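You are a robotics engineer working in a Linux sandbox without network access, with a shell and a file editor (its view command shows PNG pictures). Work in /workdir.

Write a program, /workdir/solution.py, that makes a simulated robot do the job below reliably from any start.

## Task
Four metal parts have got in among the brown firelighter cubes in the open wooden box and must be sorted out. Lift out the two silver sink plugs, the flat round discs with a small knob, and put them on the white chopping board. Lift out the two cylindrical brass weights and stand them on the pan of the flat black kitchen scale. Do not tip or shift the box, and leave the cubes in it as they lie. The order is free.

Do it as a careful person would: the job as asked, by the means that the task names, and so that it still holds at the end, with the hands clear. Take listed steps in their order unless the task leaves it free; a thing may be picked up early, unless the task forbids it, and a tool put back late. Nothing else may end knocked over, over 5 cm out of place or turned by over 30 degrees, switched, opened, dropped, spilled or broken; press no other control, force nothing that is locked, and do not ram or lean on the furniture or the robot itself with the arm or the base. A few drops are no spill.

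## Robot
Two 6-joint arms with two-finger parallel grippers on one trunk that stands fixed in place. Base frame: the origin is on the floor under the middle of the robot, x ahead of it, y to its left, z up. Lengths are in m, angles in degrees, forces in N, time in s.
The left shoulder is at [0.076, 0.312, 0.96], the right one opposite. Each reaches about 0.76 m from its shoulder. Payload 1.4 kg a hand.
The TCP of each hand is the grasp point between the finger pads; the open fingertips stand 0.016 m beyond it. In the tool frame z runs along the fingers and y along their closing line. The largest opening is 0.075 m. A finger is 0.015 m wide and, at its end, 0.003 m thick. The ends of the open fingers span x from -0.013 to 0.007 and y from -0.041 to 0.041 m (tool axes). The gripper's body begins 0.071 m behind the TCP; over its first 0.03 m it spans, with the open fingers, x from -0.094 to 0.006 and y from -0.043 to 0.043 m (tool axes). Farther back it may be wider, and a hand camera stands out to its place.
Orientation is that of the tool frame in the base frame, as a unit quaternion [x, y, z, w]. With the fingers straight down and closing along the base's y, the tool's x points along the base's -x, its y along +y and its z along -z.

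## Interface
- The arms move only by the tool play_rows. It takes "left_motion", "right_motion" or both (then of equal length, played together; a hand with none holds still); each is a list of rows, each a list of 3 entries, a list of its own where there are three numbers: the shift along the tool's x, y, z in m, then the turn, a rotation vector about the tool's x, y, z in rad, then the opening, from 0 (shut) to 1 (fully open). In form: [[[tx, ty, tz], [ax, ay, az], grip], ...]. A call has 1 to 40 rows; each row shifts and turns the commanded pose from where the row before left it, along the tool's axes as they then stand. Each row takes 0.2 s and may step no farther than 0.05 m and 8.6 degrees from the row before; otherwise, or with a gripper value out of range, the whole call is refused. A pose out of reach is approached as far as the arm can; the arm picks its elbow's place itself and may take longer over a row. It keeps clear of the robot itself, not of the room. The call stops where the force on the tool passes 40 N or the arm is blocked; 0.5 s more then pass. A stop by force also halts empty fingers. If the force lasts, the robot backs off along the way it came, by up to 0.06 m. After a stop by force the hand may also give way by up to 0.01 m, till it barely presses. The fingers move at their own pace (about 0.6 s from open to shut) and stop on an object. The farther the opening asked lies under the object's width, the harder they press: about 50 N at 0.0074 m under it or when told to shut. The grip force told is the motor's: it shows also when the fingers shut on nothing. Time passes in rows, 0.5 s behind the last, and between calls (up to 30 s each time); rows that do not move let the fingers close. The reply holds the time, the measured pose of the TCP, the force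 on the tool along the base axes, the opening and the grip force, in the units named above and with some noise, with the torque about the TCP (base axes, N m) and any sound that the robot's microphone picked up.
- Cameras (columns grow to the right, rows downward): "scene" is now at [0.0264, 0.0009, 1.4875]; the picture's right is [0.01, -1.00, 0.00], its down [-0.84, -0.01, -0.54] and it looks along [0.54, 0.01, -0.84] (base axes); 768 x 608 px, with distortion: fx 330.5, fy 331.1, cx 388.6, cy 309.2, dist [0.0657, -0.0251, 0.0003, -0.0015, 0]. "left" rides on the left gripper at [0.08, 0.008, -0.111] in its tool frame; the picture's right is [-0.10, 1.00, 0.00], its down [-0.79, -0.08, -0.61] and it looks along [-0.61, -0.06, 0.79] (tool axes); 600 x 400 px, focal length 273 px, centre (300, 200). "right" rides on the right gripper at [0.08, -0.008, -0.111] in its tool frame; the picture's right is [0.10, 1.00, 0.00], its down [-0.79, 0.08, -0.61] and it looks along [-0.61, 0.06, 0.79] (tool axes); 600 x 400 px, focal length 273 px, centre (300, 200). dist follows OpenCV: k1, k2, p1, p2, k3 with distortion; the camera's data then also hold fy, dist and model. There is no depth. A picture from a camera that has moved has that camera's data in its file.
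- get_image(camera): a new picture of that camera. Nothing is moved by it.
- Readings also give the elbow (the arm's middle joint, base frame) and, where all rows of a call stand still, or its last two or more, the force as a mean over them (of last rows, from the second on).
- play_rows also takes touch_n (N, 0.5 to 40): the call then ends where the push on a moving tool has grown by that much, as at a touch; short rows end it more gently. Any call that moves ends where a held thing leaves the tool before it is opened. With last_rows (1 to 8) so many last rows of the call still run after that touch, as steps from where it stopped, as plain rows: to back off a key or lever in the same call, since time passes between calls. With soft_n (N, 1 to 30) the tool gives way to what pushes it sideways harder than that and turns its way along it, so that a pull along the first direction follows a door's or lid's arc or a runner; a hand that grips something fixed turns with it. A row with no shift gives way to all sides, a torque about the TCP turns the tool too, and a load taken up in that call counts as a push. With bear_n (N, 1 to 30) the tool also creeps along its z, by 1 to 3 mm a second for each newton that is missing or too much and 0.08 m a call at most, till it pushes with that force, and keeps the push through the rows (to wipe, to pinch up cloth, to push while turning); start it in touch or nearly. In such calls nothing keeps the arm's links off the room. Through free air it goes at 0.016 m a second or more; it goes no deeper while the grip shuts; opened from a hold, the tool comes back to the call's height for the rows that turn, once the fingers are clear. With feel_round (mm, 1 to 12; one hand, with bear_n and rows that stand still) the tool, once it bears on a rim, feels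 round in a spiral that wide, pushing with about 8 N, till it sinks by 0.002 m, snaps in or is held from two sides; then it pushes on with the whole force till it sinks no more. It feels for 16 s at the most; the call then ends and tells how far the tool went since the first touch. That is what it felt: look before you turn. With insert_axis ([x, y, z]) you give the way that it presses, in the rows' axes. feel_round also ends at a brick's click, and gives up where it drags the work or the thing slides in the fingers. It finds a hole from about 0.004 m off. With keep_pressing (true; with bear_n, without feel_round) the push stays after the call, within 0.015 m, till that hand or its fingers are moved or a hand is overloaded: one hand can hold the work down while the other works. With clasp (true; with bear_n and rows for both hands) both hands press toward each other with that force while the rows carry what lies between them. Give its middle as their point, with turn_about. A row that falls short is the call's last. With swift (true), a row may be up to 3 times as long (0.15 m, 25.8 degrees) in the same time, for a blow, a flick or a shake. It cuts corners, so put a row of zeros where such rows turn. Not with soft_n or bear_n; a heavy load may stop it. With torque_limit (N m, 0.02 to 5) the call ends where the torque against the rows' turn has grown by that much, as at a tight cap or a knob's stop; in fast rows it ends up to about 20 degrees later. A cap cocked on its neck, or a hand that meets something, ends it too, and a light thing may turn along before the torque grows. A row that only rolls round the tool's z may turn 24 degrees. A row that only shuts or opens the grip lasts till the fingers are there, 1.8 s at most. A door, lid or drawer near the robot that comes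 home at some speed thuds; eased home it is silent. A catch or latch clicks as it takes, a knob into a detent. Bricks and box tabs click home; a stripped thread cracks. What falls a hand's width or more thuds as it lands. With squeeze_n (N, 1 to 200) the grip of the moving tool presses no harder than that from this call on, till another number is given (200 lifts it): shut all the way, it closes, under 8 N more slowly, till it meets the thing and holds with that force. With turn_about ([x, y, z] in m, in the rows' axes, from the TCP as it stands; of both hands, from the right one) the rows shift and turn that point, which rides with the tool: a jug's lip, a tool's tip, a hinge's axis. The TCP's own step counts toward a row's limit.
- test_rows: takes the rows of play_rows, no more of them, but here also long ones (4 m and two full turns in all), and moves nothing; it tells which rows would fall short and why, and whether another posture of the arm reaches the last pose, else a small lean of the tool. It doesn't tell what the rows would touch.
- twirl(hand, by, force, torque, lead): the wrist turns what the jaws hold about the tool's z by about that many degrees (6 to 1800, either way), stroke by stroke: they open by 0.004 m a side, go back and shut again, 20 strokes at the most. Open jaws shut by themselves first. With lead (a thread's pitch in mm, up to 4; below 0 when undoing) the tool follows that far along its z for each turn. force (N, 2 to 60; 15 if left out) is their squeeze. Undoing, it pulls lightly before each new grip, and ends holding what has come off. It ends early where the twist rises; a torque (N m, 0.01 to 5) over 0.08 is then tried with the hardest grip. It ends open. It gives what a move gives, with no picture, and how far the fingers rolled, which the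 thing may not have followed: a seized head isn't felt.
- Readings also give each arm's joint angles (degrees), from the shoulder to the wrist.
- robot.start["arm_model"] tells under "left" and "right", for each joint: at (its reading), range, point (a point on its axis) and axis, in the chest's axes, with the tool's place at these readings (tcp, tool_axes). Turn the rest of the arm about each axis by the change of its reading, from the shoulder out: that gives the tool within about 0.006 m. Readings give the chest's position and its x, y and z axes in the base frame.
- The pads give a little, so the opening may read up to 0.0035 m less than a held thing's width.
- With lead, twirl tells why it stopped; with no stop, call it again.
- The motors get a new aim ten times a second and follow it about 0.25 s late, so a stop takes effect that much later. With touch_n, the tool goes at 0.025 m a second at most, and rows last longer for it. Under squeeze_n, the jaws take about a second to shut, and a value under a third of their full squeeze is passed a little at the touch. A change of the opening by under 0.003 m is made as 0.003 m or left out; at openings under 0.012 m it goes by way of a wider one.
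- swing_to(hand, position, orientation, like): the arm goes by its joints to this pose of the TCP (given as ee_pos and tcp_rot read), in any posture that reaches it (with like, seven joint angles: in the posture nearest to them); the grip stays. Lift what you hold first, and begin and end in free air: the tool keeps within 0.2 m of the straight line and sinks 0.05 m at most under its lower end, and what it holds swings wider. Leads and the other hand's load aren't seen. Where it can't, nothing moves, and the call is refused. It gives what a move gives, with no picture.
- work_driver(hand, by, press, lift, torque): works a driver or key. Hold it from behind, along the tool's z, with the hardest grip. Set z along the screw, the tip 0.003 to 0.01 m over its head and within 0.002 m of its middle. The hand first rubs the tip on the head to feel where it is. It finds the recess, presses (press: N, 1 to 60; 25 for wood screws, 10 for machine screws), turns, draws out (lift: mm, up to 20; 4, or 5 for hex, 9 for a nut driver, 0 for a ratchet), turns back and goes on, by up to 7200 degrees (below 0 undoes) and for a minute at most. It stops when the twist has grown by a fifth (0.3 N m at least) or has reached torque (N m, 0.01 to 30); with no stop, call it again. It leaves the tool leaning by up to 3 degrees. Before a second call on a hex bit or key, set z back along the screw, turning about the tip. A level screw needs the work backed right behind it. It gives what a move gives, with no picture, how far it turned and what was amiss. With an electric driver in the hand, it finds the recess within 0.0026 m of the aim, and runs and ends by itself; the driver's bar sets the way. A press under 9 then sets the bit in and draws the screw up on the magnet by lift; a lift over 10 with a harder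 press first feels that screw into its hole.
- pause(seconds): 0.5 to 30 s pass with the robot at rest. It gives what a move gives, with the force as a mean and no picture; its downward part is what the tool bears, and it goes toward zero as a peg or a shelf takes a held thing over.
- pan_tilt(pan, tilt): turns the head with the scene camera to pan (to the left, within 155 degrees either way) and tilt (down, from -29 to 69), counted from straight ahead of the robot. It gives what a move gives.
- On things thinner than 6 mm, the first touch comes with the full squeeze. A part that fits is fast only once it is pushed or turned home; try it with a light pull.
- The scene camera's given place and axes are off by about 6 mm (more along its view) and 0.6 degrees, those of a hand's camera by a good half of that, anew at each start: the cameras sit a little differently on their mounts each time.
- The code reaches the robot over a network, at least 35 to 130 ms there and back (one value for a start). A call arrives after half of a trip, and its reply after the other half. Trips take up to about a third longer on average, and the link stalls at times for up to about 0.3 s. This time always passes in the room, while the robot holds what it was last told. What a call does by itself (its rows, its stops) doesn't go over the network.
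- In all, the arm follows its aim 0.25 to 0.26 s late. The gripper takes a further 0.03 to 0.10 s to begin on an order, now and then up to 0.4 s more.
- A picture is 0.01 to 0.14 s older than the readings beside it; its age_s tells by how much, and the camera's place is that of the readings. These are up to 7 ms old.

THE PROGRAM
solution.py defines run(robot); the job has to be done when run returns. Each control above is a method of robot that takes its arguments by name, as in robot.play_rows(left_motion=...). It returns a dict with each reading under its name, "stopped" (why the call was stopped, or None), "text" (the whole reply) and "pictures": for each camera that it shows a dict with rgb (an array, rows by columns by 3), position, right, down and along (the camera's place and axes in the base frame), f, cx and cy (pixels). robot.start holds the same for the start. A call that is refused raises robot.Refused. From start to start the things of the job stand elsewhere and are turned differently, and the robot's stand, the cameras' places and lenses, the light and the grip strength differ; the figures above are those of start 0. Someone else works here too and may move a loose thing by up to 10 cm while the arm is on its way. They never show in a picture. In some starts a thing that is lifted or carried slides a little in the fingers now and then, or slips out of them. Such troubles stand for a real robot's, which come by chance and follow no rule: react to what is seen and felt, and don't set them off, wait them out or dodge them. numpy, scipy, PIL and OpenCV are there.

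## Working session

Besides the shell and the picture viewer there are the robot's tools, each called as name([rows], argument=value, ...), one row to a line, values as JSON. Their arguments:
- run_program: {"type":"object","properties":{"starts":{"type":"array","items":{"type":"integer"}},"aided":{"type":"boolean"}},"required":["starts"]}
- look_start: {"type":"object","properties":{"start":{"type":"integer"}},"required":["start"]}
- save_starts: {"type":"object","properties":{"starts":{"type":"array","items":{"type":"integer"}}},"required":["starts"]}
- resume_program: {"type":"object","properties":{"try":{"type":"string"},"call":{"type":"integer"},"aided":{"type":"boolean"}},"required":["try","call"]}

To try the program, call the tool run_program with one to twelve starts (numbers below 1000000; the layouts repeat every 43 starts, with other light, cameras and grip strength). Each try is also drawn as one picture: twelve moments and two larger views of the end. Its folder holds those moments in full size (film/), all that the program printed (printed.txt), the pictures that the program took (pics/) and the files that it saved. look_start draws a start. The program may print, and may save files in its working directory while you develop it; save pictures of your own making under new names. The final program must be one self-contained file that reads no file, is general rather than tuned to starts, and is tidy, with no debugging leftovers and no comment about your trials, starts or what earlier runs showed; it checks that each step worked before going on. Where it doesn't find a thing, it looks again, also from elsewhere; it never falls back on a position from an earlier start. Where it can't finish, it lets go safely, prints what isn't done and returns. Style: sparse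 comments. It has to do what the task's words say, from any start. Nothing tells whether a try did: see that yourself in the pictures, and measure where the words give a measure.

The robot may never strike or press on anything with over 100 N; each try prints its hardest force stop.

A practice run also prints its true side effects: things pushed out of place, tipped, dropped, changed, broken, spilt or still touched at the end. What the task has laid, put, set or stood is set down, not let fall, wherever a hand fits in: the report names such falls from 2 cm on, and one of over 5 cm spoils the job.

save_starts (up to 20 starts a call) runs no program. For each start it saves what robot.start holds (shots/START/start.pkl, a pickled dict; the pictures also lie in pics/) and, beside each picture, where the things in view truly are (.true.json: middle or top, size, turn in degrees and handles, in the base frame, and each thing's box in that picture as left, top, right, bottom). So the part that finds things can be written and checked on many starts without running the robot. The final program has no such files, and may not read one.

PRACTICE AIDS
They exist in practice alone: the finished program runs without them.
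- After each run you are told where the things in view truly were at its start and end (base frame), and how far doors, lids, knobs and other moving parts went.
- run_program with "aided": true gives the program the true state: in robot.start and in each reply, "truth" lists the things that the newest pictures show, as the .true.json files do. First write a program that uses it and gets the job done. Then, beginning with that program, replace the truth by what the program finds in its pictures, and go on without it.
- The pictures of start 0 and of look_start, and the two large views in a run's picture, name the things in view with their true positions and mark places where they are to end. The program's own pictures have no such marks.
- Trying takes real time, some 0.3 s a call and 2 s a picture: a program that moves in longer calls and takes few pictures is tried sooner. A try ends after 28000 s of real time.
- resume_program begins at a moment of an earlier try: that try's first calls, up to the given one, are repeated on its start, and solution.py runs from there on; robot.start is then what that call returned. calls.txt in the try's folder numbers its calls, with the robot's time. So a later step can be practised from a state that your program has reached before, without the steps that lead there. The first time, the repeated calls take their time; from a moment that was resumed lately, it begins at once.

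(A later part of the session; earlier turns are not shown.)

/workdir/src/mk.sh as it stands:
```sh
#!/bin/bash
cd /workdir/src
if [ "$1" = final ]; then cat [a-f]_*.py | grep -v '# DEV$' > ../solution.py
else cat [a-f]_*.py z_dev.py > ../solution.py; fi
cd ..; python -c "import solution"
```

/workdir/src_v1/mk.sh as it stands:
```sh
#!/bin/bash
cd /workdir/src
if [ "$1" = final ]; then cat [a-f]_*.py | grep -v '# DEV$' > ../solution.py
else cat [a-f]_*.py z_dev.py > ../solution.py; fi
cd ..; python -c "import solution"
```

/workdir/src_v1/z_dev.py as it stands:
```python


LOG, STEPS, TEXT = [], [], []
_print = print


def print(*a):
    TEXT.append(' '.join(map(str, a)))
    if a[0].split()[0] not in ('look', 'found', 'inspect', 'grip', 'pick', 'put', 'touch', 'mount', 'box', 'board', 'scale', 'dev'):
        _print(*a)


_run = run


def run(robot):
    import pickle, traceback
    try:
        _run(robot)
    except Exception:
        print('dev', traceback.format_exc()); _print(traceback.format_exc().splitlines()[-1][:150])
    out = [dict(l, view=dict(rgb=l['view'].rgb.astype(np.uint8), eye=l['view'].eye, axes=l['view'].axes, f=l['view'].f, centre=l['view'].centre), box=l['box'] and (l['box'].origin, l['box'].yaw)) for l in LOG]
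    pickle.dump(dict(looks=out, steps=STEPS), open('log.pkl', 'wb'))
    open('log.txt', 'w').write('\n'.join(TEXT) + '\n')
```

```bash
cd /workdir; cat src/e_plan.py src/f_job.py
```

```text
# ---------------------------------------------------------------- planning

SWERVES, TILTS, SKEWS = np.arange(-48, 49, 8) * DEG, np.arange(2, 70, 2) * DEG, np.arange(-30, 31, 10) * DEG
RISES = np.array([0, 3, 7, 13, 21, 31, 43, 55, 67, 79, 91, 103, 115, 127, 139]) / 1000
JAW_ROOM = 0.013
RELAY_COST = 3.0
MOST_LEAN = 35 * DEG  # from this a part still rights itself


@dataclass
class Way:
    """Poses from a part's standing place up into free air."""
    arm: Arm
    grip: tuple
    foot: np.ndarray
    tilt: float
    poses: list
    cost: float
    gap: float


def part_shape(kind):
    """The middle of a part's foot, then points round its body."""
    turns = np.arange(12) * 30 * DEG
    rings = [np.c_[kind.radius * np.cos(turns), kind.radius * np.sin(turns), np.full(12, z)]
             for z in (0.0, kind.shoulder)]
    return np.vstack([np.zeros(3)] + rings)


def in_hand(kind, grip, tilt):
    return (part_shape(kind) - grip[0] * UP) @ tool(0 * tilt, tilt) + PAD


def above(side, top):
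    """Distance from a prism, given the distances from its side and its top."""
    return np.hypot(np.maximum(side, 0), np.maximum(top, 0)) + np.minimum(np.maximum(side, top), 0)


class Scene:
    def __init__(self):
        self.box = self.board = self.scale = None
        self.parts = [Part(kind) for kind in (PLUG, PLUG, HEAVY, LIGHT)]
        self.stands = []

    def ground(self, points):
        things = ((self.box, BOX), (self.scale, SCALE), (self.board, BOARD))
        return np.select([outside(f.local(points), half) < 0 for f, half in things], [FLOOR, SCALE_TOP, BOARD_TOP], COUNTER)

    def places_round(self, point, reach, step=0.002):
        g = np.arange(-reach, reach + 1e-6, step)
        places = point + grid(g, g, [0])
        places[:, 2] = self.ground(places)
        return places

    def floor_places(self, step):
        xs, ys = (np.arange(-round(h / step), round(h / step) + 1) * step for h in BOX - WALL - 0.012)
        return self.box.world(grid(xs, ys, [FLOOR]))

    def from_others(self, points, moving):
        """Distance from the other parts."""
        gap = np.full(points.shape[:-1], np.inf)
        for part in self.parts:
            if part is not moving and part.seen:
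                offset, kind = points - part.foot, part.kind
                z = offset @ part.axis
                r = np.sqrt(np.maximum((offset * offset).sum(-1) - z * z, 0))
                for radius, top in ((kind.radius, kind.shoulder), (kind.knob, kind.height)):
                    gap = np.minimum(gap, above(r - radius, np.maximum(z - top, -z)))
        return gap

    def clearance(self, points, low, moving):
        """Gaps to the surroundings; points marked low may come near what the part stands on."""
        z, from_box = points[..., 2], outside(self.box.local(points), BOX - WALL / 2)
        gap = np.minimum(above(np.abs(from_box) - WALL / 2, z - RIM), self.from_others(points, moving))
        points, z = points[..., ~low, :], z[..., ~low]
        gap[..., ~low] = np.min([gap[..., ~low], z - COUNTER, above(from_box[..., ~low], z - CUBE_TOP),
                                 above(outside(self.scale.local(points), SCALE), z - SCALE_TOP - 0.002),
                                 above(outside(self.board.local(points), BOARD), z - BOARD_TOP)], 0)
        return gap

    def goal_spots(self, kind):
        """Places to set a part down, with costs that favour the middle but leave room for a second."""
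        if kind.goal == "scale":
            xy = grid(*[[-0.044, -0.03, -0.015, 0, 0.015, 0.03, 0.044]] * 2)
            xy = xy[np.abs(xy).max(1) > 0.025]
            cost = (np.abs(xy) > 0.04).sum(1) * 0.6
            return self.scale.world(np.c_[xy, np.full(len(xy), SCALE_TOP)] + PAN_MIDDLE), cost
        xy = grid([-0.078, -0.055, 0, 0.055, 0.078], [-0.128, -0.105, -0.055, 0, 0.055, 0.105, 0.128])
        cost = (np.abs(xy) > BOARD - 0.06).sum(1) * 1.2
        return self.board.world(np.c_[xy, np.full(len(xy), BOARD_TOP)]), cost

    def done(self, part):
        if not (part.seen and part.laid and part.upright):
            return False
        if part.kind.goal == "scale":
            return outside(self.scale.local(part.foot) - PAN_MIDDLE, PAN) < -part.kind.radius
        return outside(self.board.local(part.foot), BOARD) < -part.kind.radius

    def inside_work_area(self, point):
        """How far a point lies inside the outline round box, board and scale."""
        corners = [frame.world(grid([-1, 1], [-1, 1], [0]) * np.r_[half, 0])[:, :2]
                   for frame, half in ((self.box, BOX), (self.board, BOARD), (self.scale, SCALE))]
        return cv2.pointPolygonTest(cv2.convexHull(np.vstack(corners).astype(np.float32)), tuple(point[:2]), True)

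    def resting_spots(self, part):
        """Free places near the box where a part can be left for a new grip."""
        radius = part.kind.radius
        spots = [foot for foot, kind in self.stands if kind.radius >= radius]
        for spot in self.box.world(grid(np.arange(-0.24, 0.25, 0.03), np.arange(-0.33, 0.34, 0.03), [0])):
            from_box, from_board, from_scale = (outside(frame.local(spot), half) - radius for frame, half in
                                                ((self.box, BOX), (self.board, BOARD), (self.scale, SCALE)))
            on_pan = outside(self.scale.local(spot) - PAN_MIDDLE, PAN) < -radius
            on_board = from_board < -2 * radius - 0.015
            on_counter = self.inside_work_area(spot) > radius and min(from_board, from_scale) > 0.015
            if 0.015 < from_box < 0.14 and (on_pan or on_board or on_counter):
                spots.append(np.r_[spot[:2], self.ground(spot)])
        return np.array(spots).reshape(-1, 3)

    def ways(self, arm, part, grip, spots=None, costs=0.0, gripped_at=None, per_spot=False):
        """For each tilt, the cheapest way between free air and the part, as it lies or standing on one of the spots."""
        kind, axis, skews, snug = part.kind, UP, [0], 0.0
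        if spots is None:
            spots, axis, skews = part.foot[None], part.axis, SKEWS
            body = part.foot + part_shape(kind) @ axes_along(axis, np.array([0.6, 0.8, 0.01])).T
            snug = max(0, 0.009 - self.clearance(body, np.ones(len(body), bool), part).min())
        k, swerve, tilt, skew = grid(np.arange(len(spots)), SWERVES, TILTS, skews).T
        k = k.astype(int)
        offset = spots[k] - arm_base(arm.hand)
        heading = np.arctan2(offset[:, 1], offset[:, 0]) + swerve
        x, y, _ = (axis @ tool(heading, tilt)).T
        roll = np.arctan(y / (x + 1e-9)) + skew
        R = tool(heading, tilt, roll)
        x, askew, z = (axis @ R).T
        held_at = np.arctan2(-x, -z) if gripped_at is None else np.full(len(k), gripped_at)
        load, pad = in_hand(kind, grip, held_at), spots[k] + grip[0] * axis
        if gripped_at is not None:
            hanging = (load - PAD) @ np.swapaxes(R, 1, 2)
            pad = spots[k] - np.c_[hanging[:, 0, :2], hanging[..., 2].min(1)]
        hand = hand_shape(arm.hand, grip[1] + JAW_ROOM)
        low = np.r_[(hand[:, 2] > -0.022), np.ones(load.shape[1], bool)]
        allowed = np.r_[np.zeros(len(hand)), np.full(load.shape[1], snug)]

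        def pose_of(rows, pad, tilt):
            R = tool(heading[rows], tilt, roll[rows])
            return pad - R @ PAD, R

        def points_of(rows, pose):
            return np.concatenate([placed(pose, hand), placed(pose, load[rows])], 1)

        def gap_of(points):
            return (self.clearance(points, low, part) + allowed).min(-1)

        def price(gap):
            return np.where(gap > 0.0015, (np.maximum(0.011 - gap, 0) / 0.003) ** 2, np.inf)

        tips = placed((pad - R @ PAD, R), hand[hand[:, 2] > 0.013])
        sunk = self.ground(pad) - tips[..., 2].min(1)
        if kind is PLUG and gripped_at is None:
            sunk = np.maximum(sunk, 0.0055 - ((tips - spots[k, None]) @ axis).min(1))
        sunk = np.maximum(sunk, 0)
        pad = pad + sunk[:, None] * UP
        spare = arm.spare((pad - R @ PAD, R))
        cost = (np.broadcast_to(costs, len(spots))[k] + 0.5 * (swerve / (40 * DEG)) ** 2 + 0.5 * (tilt / (60 * DEG)) ** 2
                + np.maximum(1 - spare / (12 * DEG), 0) ** 2 + 0.5 * (roll / (60 * DEG)) ** 2
                + (askew / 0.17) ** 2 + (sunk / 0.004) ** 2)
        rows = np.flatnonzero((spare > 0) & (sunk < 0.009) & (np.abs(askew) < 0.4))
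        rough = cost[rows] + np.concatenate([price(gap_of(points_of(r, pose_of(r, pad[r], tilt[r]))))
                                             for r in np.array_split(rows, len(rows) // 1000 + 1)])
        rows = rows[np.argsort(rough)[:np.isfinite(rough).sum()]]
        if not len(rows):
            return []
        group = tilt + 2 * k * per_spot
        rows = np.concatenate([rows[group[rows] == g][:2 if per_spot else 10] for g in np.unique(group[rows])])
        slope, rows = np.tile([0, 0.3, 0.7], len(rows)), np.repeat(rows, 3)

        tilts, gap, steps = tilt[rows], np.full(len(rows), np.inf), []
        rising, length = np.ones(len(rows), bool), np.zeros(len(rows), int)
        for rise in RISES:
            at = pad[rows] + rise * (UP - slope[:, None] * rz(heading[rows])[:, :, 0])
            while True:
                pose = pose_of(rows, at, tilts)
                short = rising & (arm.spare(pose) < 0)
                if not np.any(short & (tilts < 80 * DEG)):
                    break
                tilts = tilts + short * DEG
            points = points_of(rows, pose)
            gap[rising] = np.minimum(gap[rising], gap_of(points[rising]))
            gap[short] = 0
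            length += rising
            rising &= ~short & (points[..., 2].min(1) < AIRBORNE)
            steps.append(pose)
        total = cost[rows] + price(gap * ~rising) + 0.3 * slope + 0.5 * ((tilts - tilt[rows]) / (20 * DEG)) ** 2
        best = {}
        for i in np.argsort(-total):
            if np.isfinite(total[i]):
                poses = [(p[i], R[i]) for p, R in steps[:length[i]]]
                best[group[rows[i]]] = Way(arm, grip, spots[k[rows[i]]], (held_at if gripped_at is None else tilt)[rows[i]], poses, total[i], gap[i])
        return list(best.values())

    def plan(self, arms, part):
        """The cheapest way to move a part toward its goal: cost, pick, and the spots to take it to."""
        kind, goal, best = part.kind, self.goal_spots(part.kind), (np.inf, None, None)
        picks, puts = [], []
        for grip in kind.grips:
            if grip[2] < best[0]:
                for arm in arms:
                    picks += self.ways(arm, part, grip)
                    puts += self.ways(arm, part, grip, *goal)
                best = (*best_pair(kind, picks, puts), None)
        spots = self.resting_spots(part)
        if best[0] > RELAY_COST + 2 and picks and puts and len(spots):
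            stops = [way for arm in {way.arm for way in picks + puts} for grip in kind.grips
                     for way in self.ways(arm, part, grip, spots, per_spot=True)]
            for spot in spots:
                there = [way for way in stops if np.array_equal(way.foot, spot)]
                cost, pick = best_pair(kind, picks, there)
                cost += best_pair(kind, there, puts)[0]
                best = min(best, (cost + RELAY_COST + 5 * max(0, outside(self.box.local(spot), BOX)), pick, spot), key=first)
        return best


def first(items):
    return items[0]


def lean_cost(kind, gripped_at, put):
    lean = abs(put.tilt - gripped_at)
    return 2.5 * (lean / kind.slack) ** 2 if lean < MOST_LEAN else np.inf


def best_pair(kind, picks, puts):
    pairs = [(pick.cost + put.cost + pick.grip[2] + lean_cost(kind, pick.tilt, put), pick)
             for pick in picks for put in puts if pick.arm is put.arm and pick.grip == put.grip]
    return min([(np.inf, None)] + pairs, key=first)


# ---------------------------------------------------------------- the job

HEAD_SPREAD = np.diag([0.6 * DEG] * 3 + [0.007] * 3) ** 2
HEAD_AIMS = ((-3, 48), (-20, 45), (15, 45), (0, 35), (0, 62))
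THINGS = (("box", BOX, lambda view: find_box(view, HEAD_SPREAD * 1e-4)[0], 0.004),
          ("board", BOARD, find_board, 0.012), ("scale", SCALE, find_scale, 0.012))
FOUND, PLAIN, CERTAIN = 0.095, 0.125, 0.18
MOST_FAILURES, MOST_ROUNDS = 6, 30


class Job:
    def __init__(self, robot):
        self.robot, self.scene = robot, Scene()
        self.arms = [Arm(robot, hand) for hand in SIDE]
        self.head_error = self.overview = None
        self.clues, self.turns = [], 0

    def head_view(self):
        view = View(self.robot.get_image(camera="scene")["pictures"]["scene"])
        if self.head_error is None:
            error = find_box(view, HEAD_SPREAD)[1]
            if error is None:
                return view
            self.head_error = error.reshape(2, 3) @ view.axes
        turn, shift = self.head_error @ view.axes.T
        view.axes, view.eye = rot(turn) @ view.axes, view.eye + shift
        LOG.append(dict(hand="scene", view=slim(view), box=self.scene.box, parts=[(p.kind.name, p.foot) for p in self.scene.parts]))  # DEV
        return view

    def find_things(self):
        scene = self.scene
        for pan, tilt in HEAD_AIMS:
            self.robot.pan_tilt(pan=pan, tilt=tilt)
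            self.overview = self.head_view()
            found = [find(self.overview) for _, _, find, _ in THINGS]
            if all(found):
                scene.box, scene.board, scene.scale = found
                return
        raise Trouble("the box, the board and the scale were not all found")

    def follow_things(self, view):
        """Keeps up with a box, board or scale that has been moved; tells whether one was."""
        moved = False
        for name, half, find, slack in THINGS:
            old, new = getattr(self.scene, name), find(view)
            if new and new.score > 0.8 * old.score and new.shift_from(old) > slack:
                print(f"The {name} has moved.")
                for part in self.scene.parts:
                    if part.seen and outside(old.local(part.foot), half) < 0:
                        part.foot, part.seen = part.foot + new.origin - old.origin, 0
                setattr(self.scene, name, new)
                moved = True
        return moved

    def survey(self, arm, points, count):
        """Views of the points from different sides; those that the box vouches for come first."""
        views, weights = [], np.ones(len(points))
        self.park(other_than=arm)
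        arm.set_width(WIDEST)
        for _ in range(count + 2):
            self.turns += 1
            pose, sight = arm.lookout(self.scene.box, points, weights, self.turns)
            arm.travel(pose)
            views.append(arm.look(self.scene.box))
            weights *= 1 - 0.8 * sight
            if sum(view.fitted for view in views) == count:
                break
        return [view for view in views if view.fitted] or views[:count]

    def park(self, other_than=None):
        for arm in self.arms:
            if arm is not other_than:
                arm.park()

    def nearest_arm(self, point):
        return min(self.arms, key=lambda arm: np.linalg.norm(point - arm_base(arm.hand)))

    def identify(self, part, views, places, any_pose):
        """Score, foot and axis of the best match above the places."""
        scene, kind = self.scene, part.kind
        feet = places[scene.from_others(places + 0.004 * UP, part) > kind.radius - 0.005]
        places = places[scene.from_others(places + 0.012 * UP, part) > 0.008]
        best = find_upright(views, scene.box, kind, feet) if len(feet) else (0, np.zeros(3), UP)
        print("found", kind.name, len(views), round(best[0], 2), (scene.box.local(best[1]) * 1000).round(1))  # DEV
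        if any_pose and len(places) and best[0] < CERTAIN:
            value, foot, axis = find_fallen(views, scene.box, kind, places)
            print("found fallen", round(value, 2), (scene.box.local(foot) * 1000).round(1), axis.round(2))  # DEV
            if axis[2] < np.cos(8 * DEG):
                best = max(best, (value - (0.04 if part.dropped else 0.08), foot, axis), key=first)
        return best

    def inspect(self, part, arm):
        """Looks for a part where it was last known to be; a faint match has to be just there."""
        points = part.middle + 0.5 * (part.kind.radius + 0.01) * grid([-1, 1], [-1, 1], [-1, 1])
        places, views, part.seen = self.scene.places_round(part.middle, 0.02), [], 0
        any_pose = part.dropped or not part.upright
        for count in [3] if any_pose else [1, 2]:
            views += self.survey(arm, points, count)
            value, foot, axis = self.identify(part, views, places, any_pose)
            expected = part.laid or np.linalg.norm(foot - part.foot) < 0.006
            if value > (FOUND if expected and count > 1 else PLAIN):
                part.seen, part.foot, part.axis = value, foot, axis
                break

    def search(self):
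        """Looks for the missing parts where something has changed, and all over the box."""
        scene, corners = self.scene, grid([-0.02, 0.02], [-0.02, 0.02], [-0.01, 0.01])
        missing = [part for part in scene.parts if not part.seen]
        for clue in self.clues[:4] + [None]:
            if all(part.seen > CERTAIN for part in missing):
                break
            if clue is None:
                points, places = scene.floor_places(0.04), scene.floor_places(0.002)
                points = np.vstack([points, points + 0.025 * UP])
                views = [view for arm in self.arms for view in self.survey(arm, points, 3)]
            else:
                places, views = scene.places_round(clue, 0.04), self.survey(self.nearest_arm(clue), clue + corners, 3)
            for part in missing:
                best = self.identify(part, views, places, True)
                if best[0] > max(part.seen, FOUND):
                    part.seen, part.foot, part.axis = best

    def take_stock(self):
        """Brings what is known up to date."""
        scene = self.scene
        self.park()
        before, self.overview = self.overview, self.head_view()
        self.follow_things(self.overview)
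        changes = changed_places(before, self.overview)
        print("dev changes", [(scene.box.local(c)[:2] * 1000).round().tolist() for c in changes if scene.inside_work_area(c) > -0.1])  # DEV
        for part in scene.parts:
            if part.foot is not None:
                if not part.seen or np.any(np.linalg.norm(changes - part.middle, axis=1) < part.kind.radius + 0.012):
                    self.inspect(part, self.nearest_arm(part.foot))
        self.clues = [clue for clue in list(changes) + self.clues if scene.inside_work_area(clue) > -0.1
                      and outside(scene.box.local(clue), BOX) > 0 and scene.from_others(clue, None) > 0.02]
        self.search()
        for part in scene.parts:
            if not part.seen:
                part.foot, part.failures = None, part.failures + 1
        if all(part.seen for part in scene.parts):
            self.clues = []

    def pick(self, part, planned):
        scene, arm, kind, before = self.scene, planned.arm, part.kind, part.middle
        self.inspect(part, arm)
        if not part.seen or np.linalg.norm(part.middle - before) > 0.012:
            raise Trouble("it is no longer where it was")
        ways = scene.ways(arm, part, planned.grip)
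        if not ways:
            raise Trouble("there is no room for the hand")
        way = min(ways, key=lambda w: w.cost + abs(w.tilt - planned.tilt) / (4 * DEG))
        print("pick", kind.name, arm.hand, way.grip, round(way.tilt / DEG), round(way.gap * 1000, 1), len(way.poses), ((part.middle - before) * 1000).round(1))  # DEV
        arm.set_width(way.grip[1] + JAW_ROOM)
        arm.travel(way.poses[-1])
        arm.route = way.poses
        arm.step_to(way.poses[-1])
        arm.step_to(way.poses[-1])
        arm.look(scene.box)
        for pose in way.poses[::-1]:
            arm.sink_to(pose)
            if arm.push > 0.025:
                raise Trouble("the hand is blocked")
        miss = arm.pose[0] - way.poses[0][0]
        for _ in range(8):
            before, miss = miss, arm.step_to(way.poses[0])
            if np.abs(miss).max() < 0.0013 and np.abs(miss - before).max() < 0.002:
                break
        arm.set_width(0)
        print("grip", (miss * 1000).round(1), arm.width, ((arm.pose[0] - way.poses[0][0]) * 1000).round(1))  # DEV
        if abs(arm.width - way.grip[1] + 0.001) > 0.003:
            arm.let_go(max(way.grip[1], arm.width) + JAW_ROOM)
            raise Trouble("it is not in the fingers")
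        if part.upright and part.foot[2] == FLOOR:
            scene.stands.append((part.foot, kind))
        arm.load, part.laid, part.dropped = in_hand(kind, way.grip, way.tilt), False, False
        return way

    def put(self, part, picked, spots, costs=0.0):
        scene, arm, kind = self.scene, picked.arm, part.kind
        ways = scene.ways(arm, part, picked.grip, spots, costs, picked.tilt)
        if not ways:
            raise Trouble("there is no room to set it down")
        way = min(ways, key=lambda w: w.cost + lean_cost(kind, picked.tilt, w))
        print("put", arm.hand, round(way.tilt / DEG), round(way.gap * 1000, 1), len(way.poses), way.foot.round(3))  # DEV
        arm.travel(way.poses[-1], 0.03)
        arm.step_to(way.poses[-1])
        if self.follow_things(self.head_view()):
            raise Trouble("something has been moved")
        arm.route, part.foot, part.axis = way.poses, way.foot, UP
        arm.lower(way.poses[::-1])
        print("touch", ((arm.pose[0] - way.poses[0][0]) * 1000).round(1), round(arm.push * 1000, 1))  # DEV
        part.laid = True

    def move(self, part, planned, spot):
        """Takes a part to its goal or the given spot; failing that, back to where it was."""
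        arm, picked = planned.arm, self.pick(part, planned)
        back = np.r_[part.middle[:2], self.scene.ground(part.middle)]
        for target in (spot, spot, back):
            try:
                arm.withdraw()
                self.put(part, picked, *(self.scene.goal_spots(part.kind) if target is None else [target[None]]))
                break
            except Trouble as trouble:
                if not arm.holding:
                    self.clues.insert(0, arm.pose[0] * [1, 1, 0] + (COUNTER + 0.02) * UP)
                    part.dropped = True
                    raise
                print(f"The {part.kind.name} is still in the hand: {trouble}.")
                part.failures += 1
        arm.let_go(picked.grip[1] + JAW_ROOM)

    def next_move(self):
        """Does the easiest thing that is left; False when there is none."""
        scene = self.scene
        waiting = [part for part in scene.parts if not scene.done(part) and part.failures < MOST_FAILURES]
        plans = [(*scene.plan(self.arms, part), part) for part in waiting if part.seen]
        _, way, spot, part = min(plans, key=lambda plan: plan[0] + plan[3].failures, default=[None] * 4)
        if way is None:
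            for *_, part in plans:  # out of reach, or mistaken: look afresh
                part.foot, part.seen, part.dropped, part.failures = None, 0, False, part.failures + 2
            return any(part.failures < MOST_FAILURES for part in waiting)
        try:
            self.move(part, way, spot)
        except Trouble as trouble:
            print(f"The {part.kind.name} has to be tried again: {trouble}.")
            part.failures += 1
        way.arm.load, part.seen = None, 0
        return True

    def sort(self):
        for arm in self.arms:
            arm.unfold()
        self.find_things()
        for _ in range(MOST_ROUNDS):
            try:
                self.take_stock()
                if not self.next_move():
                    break
            except Trouble as trouble:
                print(f"Looking round was cut short: {trouble}.")
        self.park()


def run(robot):
    job = Job(robot)
    try:
        job.sort()
    except Trouble as trouble:
        print(f"Stopped: {trouble}.")
    for part in job.scene.parts:
        if not job.scene.done(part):
            print(f"Not done: a {part.kind.name} is not on the {part.kind.goal}.")
```

```bash
cd /workdir; cat src/z_dev.py; cat dev/lg.sh; cat dev/ed.py; src/mk.sh
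```

```text
LOG, STEPS, TEXT, REPLIES = [], [], [], []
_print = print


def print(*a):
    TEXT.append(' '.join(map(str, a)))
    if a[0].split()[0] not in ('look', 'found', 'inspect', 'grip', 'pick', 'put', 'touch', 'mount', 'box', 'board', 'scale', 'dev'):
        _print(*a)


def slim(v):
    return dict(rgb=v.rgb.astype(np.uint8), eye=v.eye, axes=v.axes, f=v.f, centre=v.centre)


_run = run


def run(robot):
    import pickle, traceback
    try:
        _run(robot)
    except Exception:
        print('dev', traceback.format_exc()); _print(traceback.format_exc().splitlines()[-1][:150])
    out = [dict(l, box=l['box'] and (l['box'].origin, l['box'].yaw)) for l in LOG]
    pickle.dump(dict(looks=out, steps=STEPS), open('log.pkl', 'wb'))
    pickle.dump(REPLIES, open('replies.pkl', 'wb'))
    open('log.txt', 'w').write('\n'.join(TEXT) + '\n')
#!/bin/bash
grep -v '^look\|^mount\|^box\|^board\|^scale' /workdir/runs/$1/log.txt | cut -c1-${2:-130}
def sub(p,*pairs):
    p='/workdir/src/'+p
    s=open(p).read()
    for a,b in pairs:
        assert s.count(a)==1,(p,a,s.count(a))
        s=s.replace(a,b)
    open(p,'w').write(s)
def between(p,a,b,new):
    p='/workdir/src/'+p
    s=open(p).read(); i=s.index(a); j=s.index(b,i) if b else len(s)
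    open(p,'w').write(s[:i]+new+s[j:])
```

run_program(starts=[54,61,63,64,66,67,69,70])

```text
start 54: the program ran to its end; ended at 395 s after 312 calls; force stops 0; side effects: none; picture: runs/033_start54/film.png
truly, at the start (base frame, m): plug middle [0.456, 0.078, 0.93], turned 90.0 degrees; chopping board top [0.661, -0.335, 0.919], turned 90.0 degrees; plug middle [0.496, -0.118, 0.93], turned 90.0 degrees; two hundred gram weight middle [0.476, -0.05, 0.94], turned 90.0 degrees; kitchen scale pan top [0.666, -0.038, 0.928], turned 180.0 degrees; hundred gram weight middle [0.476, 0.01, 0.935], turned 90.0 degrees; firelighter cube middle [0.521, 0.08, 0.926], turned 90.0 degrees; kindling box middle [0.476, -0.02, 0.945], turned -180.0 degrees; chopping board middle [0.661, -0.335, 0.914], turned 87.0 degrees; firelighter cube middle [0.521, 0.01, 0.926], turned 90.0 degrees; kitchen scale tare button middle [0.611, 0.066, 0.929], slid to -0.0 (shut 0.0, open 0.002)
truly, at the end (base frame, m): plug middle [0.603, -0.379, 0.932], turned 63.0 degrees; chopping board top [0.661, -0.335, 0.919], turned 90.0 degrees; plug middle [0.557, -0.323, 0.932], turned 98.0 degrees; two hundred gram weight middle [0.643, -0.063, 0.951], turned 113.0 degrees; kitchen scale pan top [0.666, -0.038, 0.928], turned 180.0 degrees; hundred gram weight middle [0.639, -0.004, 0.946], turned 105.0 degrees; chopping board middle [0.661, -0.335, 0.914], turned 87.0 degrees
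truly, parts that move: kitchen scale tare button slides from 0 (shut) to 2 (open) mm: -0 at the start, -0 to -0 on the way, -0 at the end

start 61: the program ran to its end; ended at 586 s after 357 calls; force stops 0; side effects: sink drain2 plug tipped; sink drain2 plug was dropped, not set down; plug was let fall 7 cm into its place; picture: runs/033_start61/film.png
truly, at the start (base frame, m): plug middle [0.52, 0.118, 0.93], turned 90.0 degrees; chopping board top [0.706, -0.286, 0.919], turned -81.0 degrees; plug middle [0.56, -0.078, 0.93], turned 90.0 degrees; two hundred gram weight middle [0.54, -0.01, 0.94], turned 90.0 degrees; kitchen scale pan top [0.73, 0.002, 0.928], turned 180.0 degrees; hundred gram weight middle [0.54, 0.05, 0.935], turned 90.0 degrees; firelighter cube middle [0.585, 0.12, 0.926], turned 90.0 degrees; kindling box middle [0.54, 0.02, 0.945], turned -180.0 degrees; firelighter cube middle [0.585, 0.05, 0.926], turned 90.0 degrees; island chest top drawer middle [0.66, -0.166, 0.785], slid to 0.0 (shut 0.0, open 0.44); chopping board middle [0.706, -0.286, 0.914], turned -84.0 degrees; kitchen scale tare button middle [0.675, 0.106, 0.929], slid to -0.0 (shut 0.0, open 0.002); island chest second drawer middle [0.66, -0.166, 0.655], slid to 0.0 (shut 0.0, open 0.44)
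truly, at the end (base frame, m): plug middle [0.603, -0.291, 0.932], turned 75.0 degrees; chopping board top [0.706, -0.286, 0.919], turned -81.0 degrees; plug middle [0.57, -0.164, 0.927], turned 169.0 degrees; two hundred gram weight middle [0.69, -0.024, 0.951], turned 91.0 degrees; kitchen scale pan top [0.73, 0.002, 0.928], turned 180.0 degrees; hundred gram weight middle [0.688, 0.043, 0.946], turned 72.0 degrees
truly, parts that move: island chest top drawer slides from 0 (shut) to 440 (open) mm: 0 at the start, 0 to 0 on the way, 0 at the end; kitchen scale tare button slides from 0 (shut) to 2 (open) mm: -0 at the start, -0 to -0 on the way, -0 at the end; island chest second drawer slides from 0 (shut) to 440 (open) mm: 0 at the start, 0 to 0 on the way, 0 at the end
The plug has to be tried again: the right arm stopped: stopped in row 5 (right hand): the held thing left the tool; the commanded pose is now the measured one.
Not done: a plug is not on the board.

start 63: the program ran to its end; ended at 487 s after 364 calls; force stops 0; side effects: none; picture: runs/033_start63/film.png
truly, at the start (base frame, m): plug middle [0.47, 0.281, 0.93], turned 90.0 degrees; chopping board top [0.694, -0.183, 0.919], turned 101.0 degrees; plug middle [0.51, 0.085, 0.93], turned 90.0 degrees; two hundred gram weight middle [0.49, 0.153, 0.94], turned 90.0 degrees; kitchen scale pan top [0.68, 0.165, 0.928], turned -180.0 degrees; hundred gram weight middle [0.49, 0.213, 0.935], turned 90.0 degrees; kindling box middle [0.49, 0.183, 0.945], turned -180.0 degrees; firelighter cube middle [0.535, 0.283, 0.926], turned 90.0 degrees; firelighter cube middle [0.535, 0.213, 0.926], turned 90.0 degrees; kitchen scale tare button middle [0.625, 0.269, 0.929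], slid to -0.0 (shut 0.0, open 0.002); kitchen scale middle [0.68, 0.183, 0.919], turned -180.0 degrees
truly, at the end (base frame, m): plug middle [0.598, -0.251, 0.932], turned 35.0 degrees; chopping board top [0.694, -0.183, 0.919], turned 101.0 degrees; plug middle [0.579, -0.138, 0.932], turned 61.0 degrees; two hundred gram weight middle [0.635, 0.135, 0.951], turned 85.0 degrees; kitchen scale pan top [0.68, 0.165, 0.928], turned -180.0 degrees; hundred gram weight middle [0.655, 0.179, 0.946], turned 89.0 degrees; firelighter cube middle [0.535, 0.283, 0.926], turned 90.0 degrees; kindling box middle [0.49, 0.183, 0.945], turned 180.0 degrees; firelighter cube middle [0.445, 0.153, 0.926], turned 90.0 degrees; firelighter cube middle [0.535, 0.213, 0.926], turned 90.0 degrees; kitchen scale tare button middle [0.625, 0.269, 0.929], slid to -0.0 (shut 0.0, open 0.002)
truly, parts that move: kitchen scale tare button slides from 0 (shut) to 2 (open) mm: -0 at the start, -0 to -0 on the way, -0 at the end; island chest top drawer slides from 0 (shut) to 440 (open) mm: 0 at the start, 0 to 0 on the way, 0 at the end

start 64: the program ran to its end; ended at 714 s after 481 calls; force stops 0; side effects: none; picture: runs/033_start64/film.png
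truly, at the start (base frame, m): plug middle [0.456, 0.228, 0.93], turned 90.0 degrees; chopping board top [0.642, -0.163, 0.919], turned -86.0 degrees; plug middle [0.496, 0.032, 0.93], turned 90.0 degrees; two hundred gram weight middle [0.476, 0.1, 0.94], turned 90.0 degrees; kitchen scale pan top [0.666, 0.112, 0.928], turned 180.0 degrees; hundred gram weight middle [0.476, 0.16, 0.935], turned 90.0 degrees; firelighter cube middle [0.431, 0.1, 0.926], turned 90.0 degrees; kindling box middle [0.476, 0.13, 0.945], turned -180.0 degrees; firelighter cube middle [0.521, 0.23, 0.926], turned 90.0 degrees; firelighter cube middle [0.521, 0.16, 0.926], turned 90.0 degrees; kitchen scale tare button middle [0.611, 0.216, 0.929], slid to -0.0 (shut 0.0, open 0.002); chopping board middle [0.642, -0.163, 0.914], turned -89.0 degrees; kitchen scale middle [0.666, 0.13, 0.919], turned 180.0 degrees; island chest top drawer middle [0.66, -0.116, 0.785], slid to 0.0 (shut 0.0, open 0.44)
truly, at the end (base frame, m): plug middle [0.544, -0.214, 0.932], turned 79.0 degrees; chopping board top [0.642, -0.163, 0.919], turned -86.0 degrees; plug middle [0.538, -0.11, 0.932], turned 83.0 degrees; two hundred gram weight middle [0.64, 0.142, 0.951], turned 76.0 degrees; kitchen scale pan top [0.666, 0.112, 0.928], turned -180.0 degrees; hundred gram weight middle [0.639, 0.084, 0.946], turned 48.0 degrees; firelighter cube middle [0.521, 0.23, 0.926], turned 90.0 degrees; kindling box middle [0.476, 0.13, 0.945], turned -180.0 degrees; firelighter cube middle [0.431, 0.1, 0.926], turned 90.0 degrees; firelighter cube middle [0.521, 0.16, 0.926], turned 90.0 degrees; kitchen scale tare button middle [0.611, 0.216, 0.929], slid to -0.0 (shut 0.0, open 0.002)
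truly, parts that move: kitchen scale tare button slides from 0 (shut) to 2 (open) mm: -0 at the start, -0 to -0 on the way, -0 at the end; island chest top drawer slides from 0 (shut) to 440 (open) mm: 0 at the start, 0 to 0 on the way, 0 at the end
The small weight has to be tried again: it is not in the fingers.

start 66: the program ran to its end; ended at 454 s after 360 calls; force stops 0; side effects: none; picture: runs/033_start66/film.png
truly, at the start (base frame, m): plug middle [0.52, 0.312, 0.93], turned 90.0 degrees; chopping board top [0.725, -0.101, 0.919], turned 90.0 degrees; plug middle [0.56, 0.116, 0.93], turned 90.0 degrees; two hundred gram weight middle [0.54, 0.184, 0.94], turned 90.0 degrees; kitchen scale pan top [0.73, 0.196, 0.928], turned -180.0 degrees; hundred gram weight middle [0.54, 0.244, 0.935], turned 90.0 degrees; kindling box middle [0.54, 0.214, 0.945], turned -180.0 degrees; firelighter cube middle [0.585, 0.314, 0.926], turned 90.0 degrees; firelighter cube middle [0.585, 0.244, 0.926], turned 90.0 degrees; kitchen scale tare button middle [0.675, 0.3, 0.929], slid to -0.0 (shut 0.0, open 0.002); chopping board middle [0.725, -0.101, 0.914], turned 87.0 degrees; kitchen scale middle [0.73, 0.214, 0.919], turned -180.0 degrees; island chest top drawer middle [0.66, 0.034, 0.785], slid to 0.0 (shut 0.0, open 0.44)
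truly, at the end (base frame, m): plug middle [0.591, -0.149, 0.932], turned 31.0 degrees; chopping board top [0.725, -0.101, 0.919], turned 90.0 degrees; plug middle [0.62, -0.04, 0.932], turned 80.0 degrees; two hundred gram weight middle [0.703, 0.164, 0.951], turned 73.0 degrees; kitchen scale pan top [0.73, 0.196, 0.928], turned -180.0 degrees; hundred gram weight middle [0.701, 0.226, 0.946], turned 83.0 degrees; firelighter cube middle [0.585, 0.314, 0.926], turned 90.0 degrees; kindling box middle [0.54, 0.214, 0.945], turned -180.0 degrees; firelighter cube middle [0.585, 0.244, 0.926], turned 90.0 degrees
truly, parts that move: kitchen scale tare button slides from 0 (shut) to 2 (open) mm: -0 at the start, -0 to -0 on the way, -0 at the end; island chest top drawer slides from 0 (shut) to 440 (open) mm: 0 at the start, 0 to 0 on the way, 0 at the end; island chest second drawer slides from 0 (shut) to 440 (open) mm: 0 at the start, 0 to 0 on the way, 0 at the end; island chest third drawer slides from 0 (shut) to 440 (open) mm: 0 at the start, 0 to 0 on the way, 0 at the end

start 67: the program ran to its end; ended at 481 s after 369 calls; force stops 0; side effects: none; picture: runs/033_start67/film.png
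truly, at the start (base frame, m): plug middle [0.47, 0.26, 0.93], turned 90.0 degrees; chopping board top [0.624, -0.182, 0.919], turned 107.0 degrees; plug middle [0.51, 0.064, 0.93], turned 90.0 degrees; two hundred gram weight middle [0.49, 0.132, 0.94], turned 90.0 degrees; kitchen scale pan top [0.68, 0.144, 0.928], turned 180.0 degrees; hundred gram weight middle [0.49, 0.192, 0.935], turned 90.0 degrees; chopping board middle [0.624, -0.182, 0.914], turned 104.0 degrees; firelighter cube middle [0.535, 0.262, 0.926], turned 90.0 degrees; island chest top drawer middle [0.61, -0.116, 0.785], slid to 0.0 (shut 0.0, open 0.44); firelighter cube middle [0.445, 0.132, 0.926], turned 90.0 degrees; kindling box middle [0.49, 0.162, 0.945], turned -180.0 degrees; firelighter cube middle [0.535, 0.192, 0.926], turned 90.0 degrees; island chest second drawer middle [0.61, -0.116, 0.655], slid to 0.0 (shut 0.0, open 0.44)
truly, at the end (base frame, m): plug middle [0.624, -0.181, 0.932], turned 66.0 degrees; chopping board top [0.624, -0.182, 0.919], turned 107.0 degrees; plug middle [0.514, -0.154, 0.932], turned 63.0 degrees; two hundred gram weight middle [0.654, 0.112, 0.951], turned 70.0 degrees; kitchen scale pan top [0.68, 0.144, 0.928], turned -180.0 degrees; hundred gram weight middle [0.656, 0.173, 0.946], turned 74.0 degrees; firelighter cube middle [0.535, 0.262, 0.926], turned 90.0 degrees; kindling box middle [0.49, 0.162, 0.945], turned -180.0 degrees; firelighter cube middle [0.445, 0.132, 0.926], turned 90.0 degrees; firelighter cube middle [0.535, 0.192, 0.926], turned 90.0 degrees; kitchen scale tare button middle [0.625, 0.248, 0.929], slid to -0.0 (shut 0.0, open 0.002)
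truly, parts that move: island chest top drawer slides from 0 (shut) to 440 (open) mm: 0 at the start, 0 to 0 on the way, 0 at the end; island chest second drawer slides from 0 (shut) to 440 (open) mm: 0 at the start, 0 to 0 on the way, 0 at the end; kitchen scale tare button slides from 0 (shut) to 2 (open) mm: -0 at the start, -0 to -0 on the way, -0 at the end

start 69: the program ran to its end; ended at 500 s after 359 calls; force stops 0; side effects: none; picture: runs/033_start69/film.png
truly, at the start (base frame, m): plug middle [0.515, 0.128, 0.93], turned 90.0 degrees; chopping board top [0.72, -0.285, 0.919], turned 90.0 degrees; plug middle [0.555, -0.068, 0.93], turned 90.0 degrees; two hundred gram weight middle [0.535, 0.0, 0.94], turned 90.0 degrees; kitchen scale pan top [0.725, 0.012, 0.928], turned 180.0 degrees; hundred gram weight middle [0.535, 0.06, 0.935], turned 90.0 degrees; firelighter cube middle [0.58, 0.13, 0.926], turned 90.0 degrees; kindling box middle [0.535, 0.03, 0.945], turned -180.0 degrees; firelighter cube middle [0.58, 0.06, 0.926], turned 90.0 degrees; kitchen scale tare button middle [0.67, 0.116, 0.929], slid to -0.0 (shut 0.0, open 0.002)
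truly, at the end (base frame, m): plug middle [0.614, -0.219, 0.932], turned 89.0 degrees; chopping board top [0.72, -0.285, 0.919], turned 90.0 degrees; plug middle [0.608, -0.327, 0.932], turned 103.0 degrees; two hundred gram weight middle [0.694, -0.015, 0.951], turned 98.0 degrees; kitchen scale pan top [0.725, 0.012, 0.928], turned -180.0 degrees; hundred gram weight middle [0.68, 0.043, 0.946], turned 79.0 degrees
truly, parts that move: kitchen scale tare button slides from 0 (shut) to 2 (open) mm: -0 at the start, -0 to -0 on the way, -0 at the end; island chest top drawer slides from 0 (shut) to 440 (open) mm: 0 at the start, 0 to 0 on the way, 0 at the end

start 70: the program ran to its end; ended at 512 s after 368 calls; force stops 0; side effects: none; picture: runs/033_start70/film.png
truly, at the start (base frame, m): plug middle [0.374, 0.228, 0.93], turned 90.0 degrees; chopping board top [0.676, -0.207, 0.919], turned -162.0 degrees; plug middle [0.414, 0.032, 0.93], turned 90.0 degrees; two hundred gram weight middle [0.394, 0.1, 0.94], turned 90.0 degrees; kitchen scale pan top [0.584, 0.112, 0.928], turned 180.0 degrees; hundred gram weight middle [0.394, 0.16, 0.935], turned 90.0 degrees; firelighter cube middle [0.439, 0.23, 0.926], turned 90.0 degrees; chopping board middle [0.676, -0.207, 0.914], turned -165.0 degrees; firelighter cube middle [0.439, 0.16, 0.926], turned 90.0 degrees; kindling box middle [0.394, 0.13, 0.945], turned -180.0 degrees; island chest top drawer middle [0.61, -0.116, 0.785], slid to 0.0 (shut 0.0, open 0.44); firelighter cube middle [0.349, 0.1, 0.926], turned 90.0 degrees; kitchen scale tare button middle [0.529, 0.216, 0.929], slid to -0.0 (shut 0.0, open 0.002); island chest second drawer middle [0.61, -0.116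, 0.655], slid to 0.0 (shut 0.0, open 0.44)
truly, at the end (base frame, m): plug middle [0.64, -0.264, 0.932], turned -11.0 degrees; chopping board top [0.676, -0.207, 0.919], turned -162.0 degrees; plug middle [0.604, -0.16, 0.932], turned 25.0 degrees; two hundred gram weight middle [0.556, 0.08, 0.951], turned 87.0 degrees; kitchen scale pan top [0.584, 0.112, 0.928], turned -180.0 degrees; hundred gram weight middle [0.556, 0.142, 0.946], turned 95.0 degrees; firelighter cube middle [0.439, 0.23, 0.926], turned 90.0 degrees; firelighter cube middle [0.439, 0.16, 0.926], turned 90.0 degrees; kindling box middle [0.394, 0.13, 0.945], turned 180.0 degrees; kitchen scale tare button middle [0.529, 0.216, 0.929], slid to -0.0 (shut 0.0, open 0.002); firelighter cube middle [0.349, 0.1, 0.926], turned 90.0 degrees
truly, parts that move: island chest top drawer slides from 0 (shut) to 440 (open) mm: 0 at the start, 0 to 0 on the way, 0 at the end; kitchen scale tare button slides from 0 (shut) to 2 (open) mm: -0 at the start, -0 to -0 on the way, -0 at the end; island chest second drawer slides from 0 (shut) to 440 (open) mm: 0 at the start, 0 to 0 on the way, 0 at the end
The large weight has to be tried again: it is not in the fingers.
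```

```bash
cd /workdir; dev/lg.sh 033_start61; ls runs/033_start61 | head -20
```

```text
dev park left [-2. -0. -5.] [-0.5  1.3 -0.2]
dev park right [ 0.  1. -4.] [0.5 0.9 0.7]
dev changes []
dev park left [3. 1. 3.] [ 0.2 -0.3 -0.6]
found plug 6 0.16 [ 20.5 -96.5 917. ]
found fallen 0.16 [ 20.7 -97.1 917.1] [0.01 0.02 1.  ]
found plug 6 0.15 [-20.5  98.  917. ]
found fallen 0.15 [-20.5  98.2 915.7] [-0.01 -0.04  1.  ]
found large weight 6 0.22 [ -0.  -29.5 917. ]
found small weight 6 0.19 [  0.   29.5 917. ]
found plug 1 0.28 [ 18.5 -98.  917. ]
pick plug right (0.018, 0.02, 0) 32 9.9 11 [-2.  -1.5  0. ]
grip [ 0.5 -0.3  0.5] 0.0192 [ 0.4 -0.9  0.8]
put right 32 39.7 10 [ 0.599 -0.231  0.919]
The plug has to be tried again: the right arm stopped: stopped in row 5 (right hand): the held thing left the tool; the commanded 
dev park right [ 2. -2.  0.] [0.2 0.2 0.1]
dev changes [[17.0, -184.0], [11.0, -103.0]]
found plug 3 0.06 [  28.1 -111.9  917. ]
found fallen 0.15 [  -6.6 -105.1  943.3] [ 0.45 -0.47 -0.76]
found plug 3 0.1 [ -19.8 -184.4  910. ]
found fallen 0.18 [  36.1 -168.8  935.3] [ 0.14 -0.6  -0.79]
found plug 3 0.05 [  25.8 -234.1  919. ]
found fallen 0.11 [  29.  -173.7  935.9] [ 0.2  -0.6  -0.77]
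dev park right [ 1. -0.  0.] [0.1 0.2 0.8]
dev park left [4. 1. 4.] [ 0.7 -0.5 -0.8]
found plug 6 0.06 [ 28.5 -68.  917. ]
found fallen 0.1 [-52.  -19.1 944.2] [ 0.07 -0.57 -0.82]
found large weight 1 0.25 [ -0. -29. 917.]
pick large weight right (0.044, 0.0196, 4) 56 10.5 11 [0.  0.5 0. ]
grip [ 0.1 -0.6  0.1] 0.0196 [ 0.1 -0.4  0.1]
put right 58 12.8 10 [ 0.694 -0.023  0.928]
touch [ 3.5  1.2 -0. ] 5.3
dev park right [ 5. -1. -0.] [-0.2 -0.2  0.2]
dev changes [[171.0, -45.0], [-8.0, -27.0]]
found large weight 1 0.22 [148.9 -43.  928. ]
found plug 1 0.11 [-20.  97. 917.]
found plug 3 0.14 [-19.5  96.5 917. ]
pick plug right (0.018, 0.02, 0) 38 6.4 11 [ 1.  -1.5  0. ]
grip [-0.2  0.3  1.8] 0.0204 [0.6 0.3 1.9]
put right 38 37.5 10 [ 0.605 -0.286  0.919]
touch [1.4 0.1 3.1] 9.8
dev park right [ 4. -2.  2.] [-0.2 -0.2  0.1]
dev changes [[45.0, -300.0], [-9.0, 89.0]]
found plug 1 0.21 [  58.1 -310.1  919. ]
dev park right [ 4. -1.  3.] [-0.3 -0.4  1.2]
found small weight 1 0.21 [  2.  27. 917.]
pick small weight left (0.037, 0.0154, 4) 54 12.1 11 [ 2.  -2.5  0. ]
grip [-1.   0.7 -1.8] 0.0148 [-0.8  1.2 -1.7]
put left 58 6.5 10 [0.694 0.051 0.928]
touch [ 3.8 -1.9  0.2] 12.8
dev park left [5. 1. 6.] [ 0.5 -0.3 -0.3]
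dev changes [[165.0, 23.0], [-9.0, 30.0]]
found small weight 1 0.15 [149.   21.5 928. ]
dev park left [5. 2. 6.] [ 0.7 -0.6 -0.7]
dev changes []
dev park left [3. 1. 6.] [ 0.3 -0.5  0.2]
found plug 6 0.04 [ 40.5  38.  917. ]
found fallen 0.08 [ 52.9 106.7 943.2] [ 0.37  0.53 -0.76]
dev park right [4. 0. 0.] [0.2 0.4 0.9]
dev changes []
dev park left [4. 1. 5.] [ 0.6 -0.3 -0.7]
found plug 6 0.05 [ 40. 106. 917.]
found fallen 0.1 [-49.8 -26.1 943.1] [-0.48  0.42 -0.77]
dev park right [ 2.  1. -0.] [0.1 0.5 1. ]
dev changes []
dev park left [6. 1. 5.] [ 0.6 -0.3 -0.8]
found plug 6 0.03 [-49. -42. 917.]
found fallen 0.08 [-13.2 -93.3 943. ] [ 0.56  0.3  -0.77]
dev park right [ 2. -0.  0.] [0.3 0.4 0. ]
Not done: a plug is not on the board.
calls.txt
film
film.png
log.pkl
log.txt
pics
printed.txt
replies.pkl
solution.py
```

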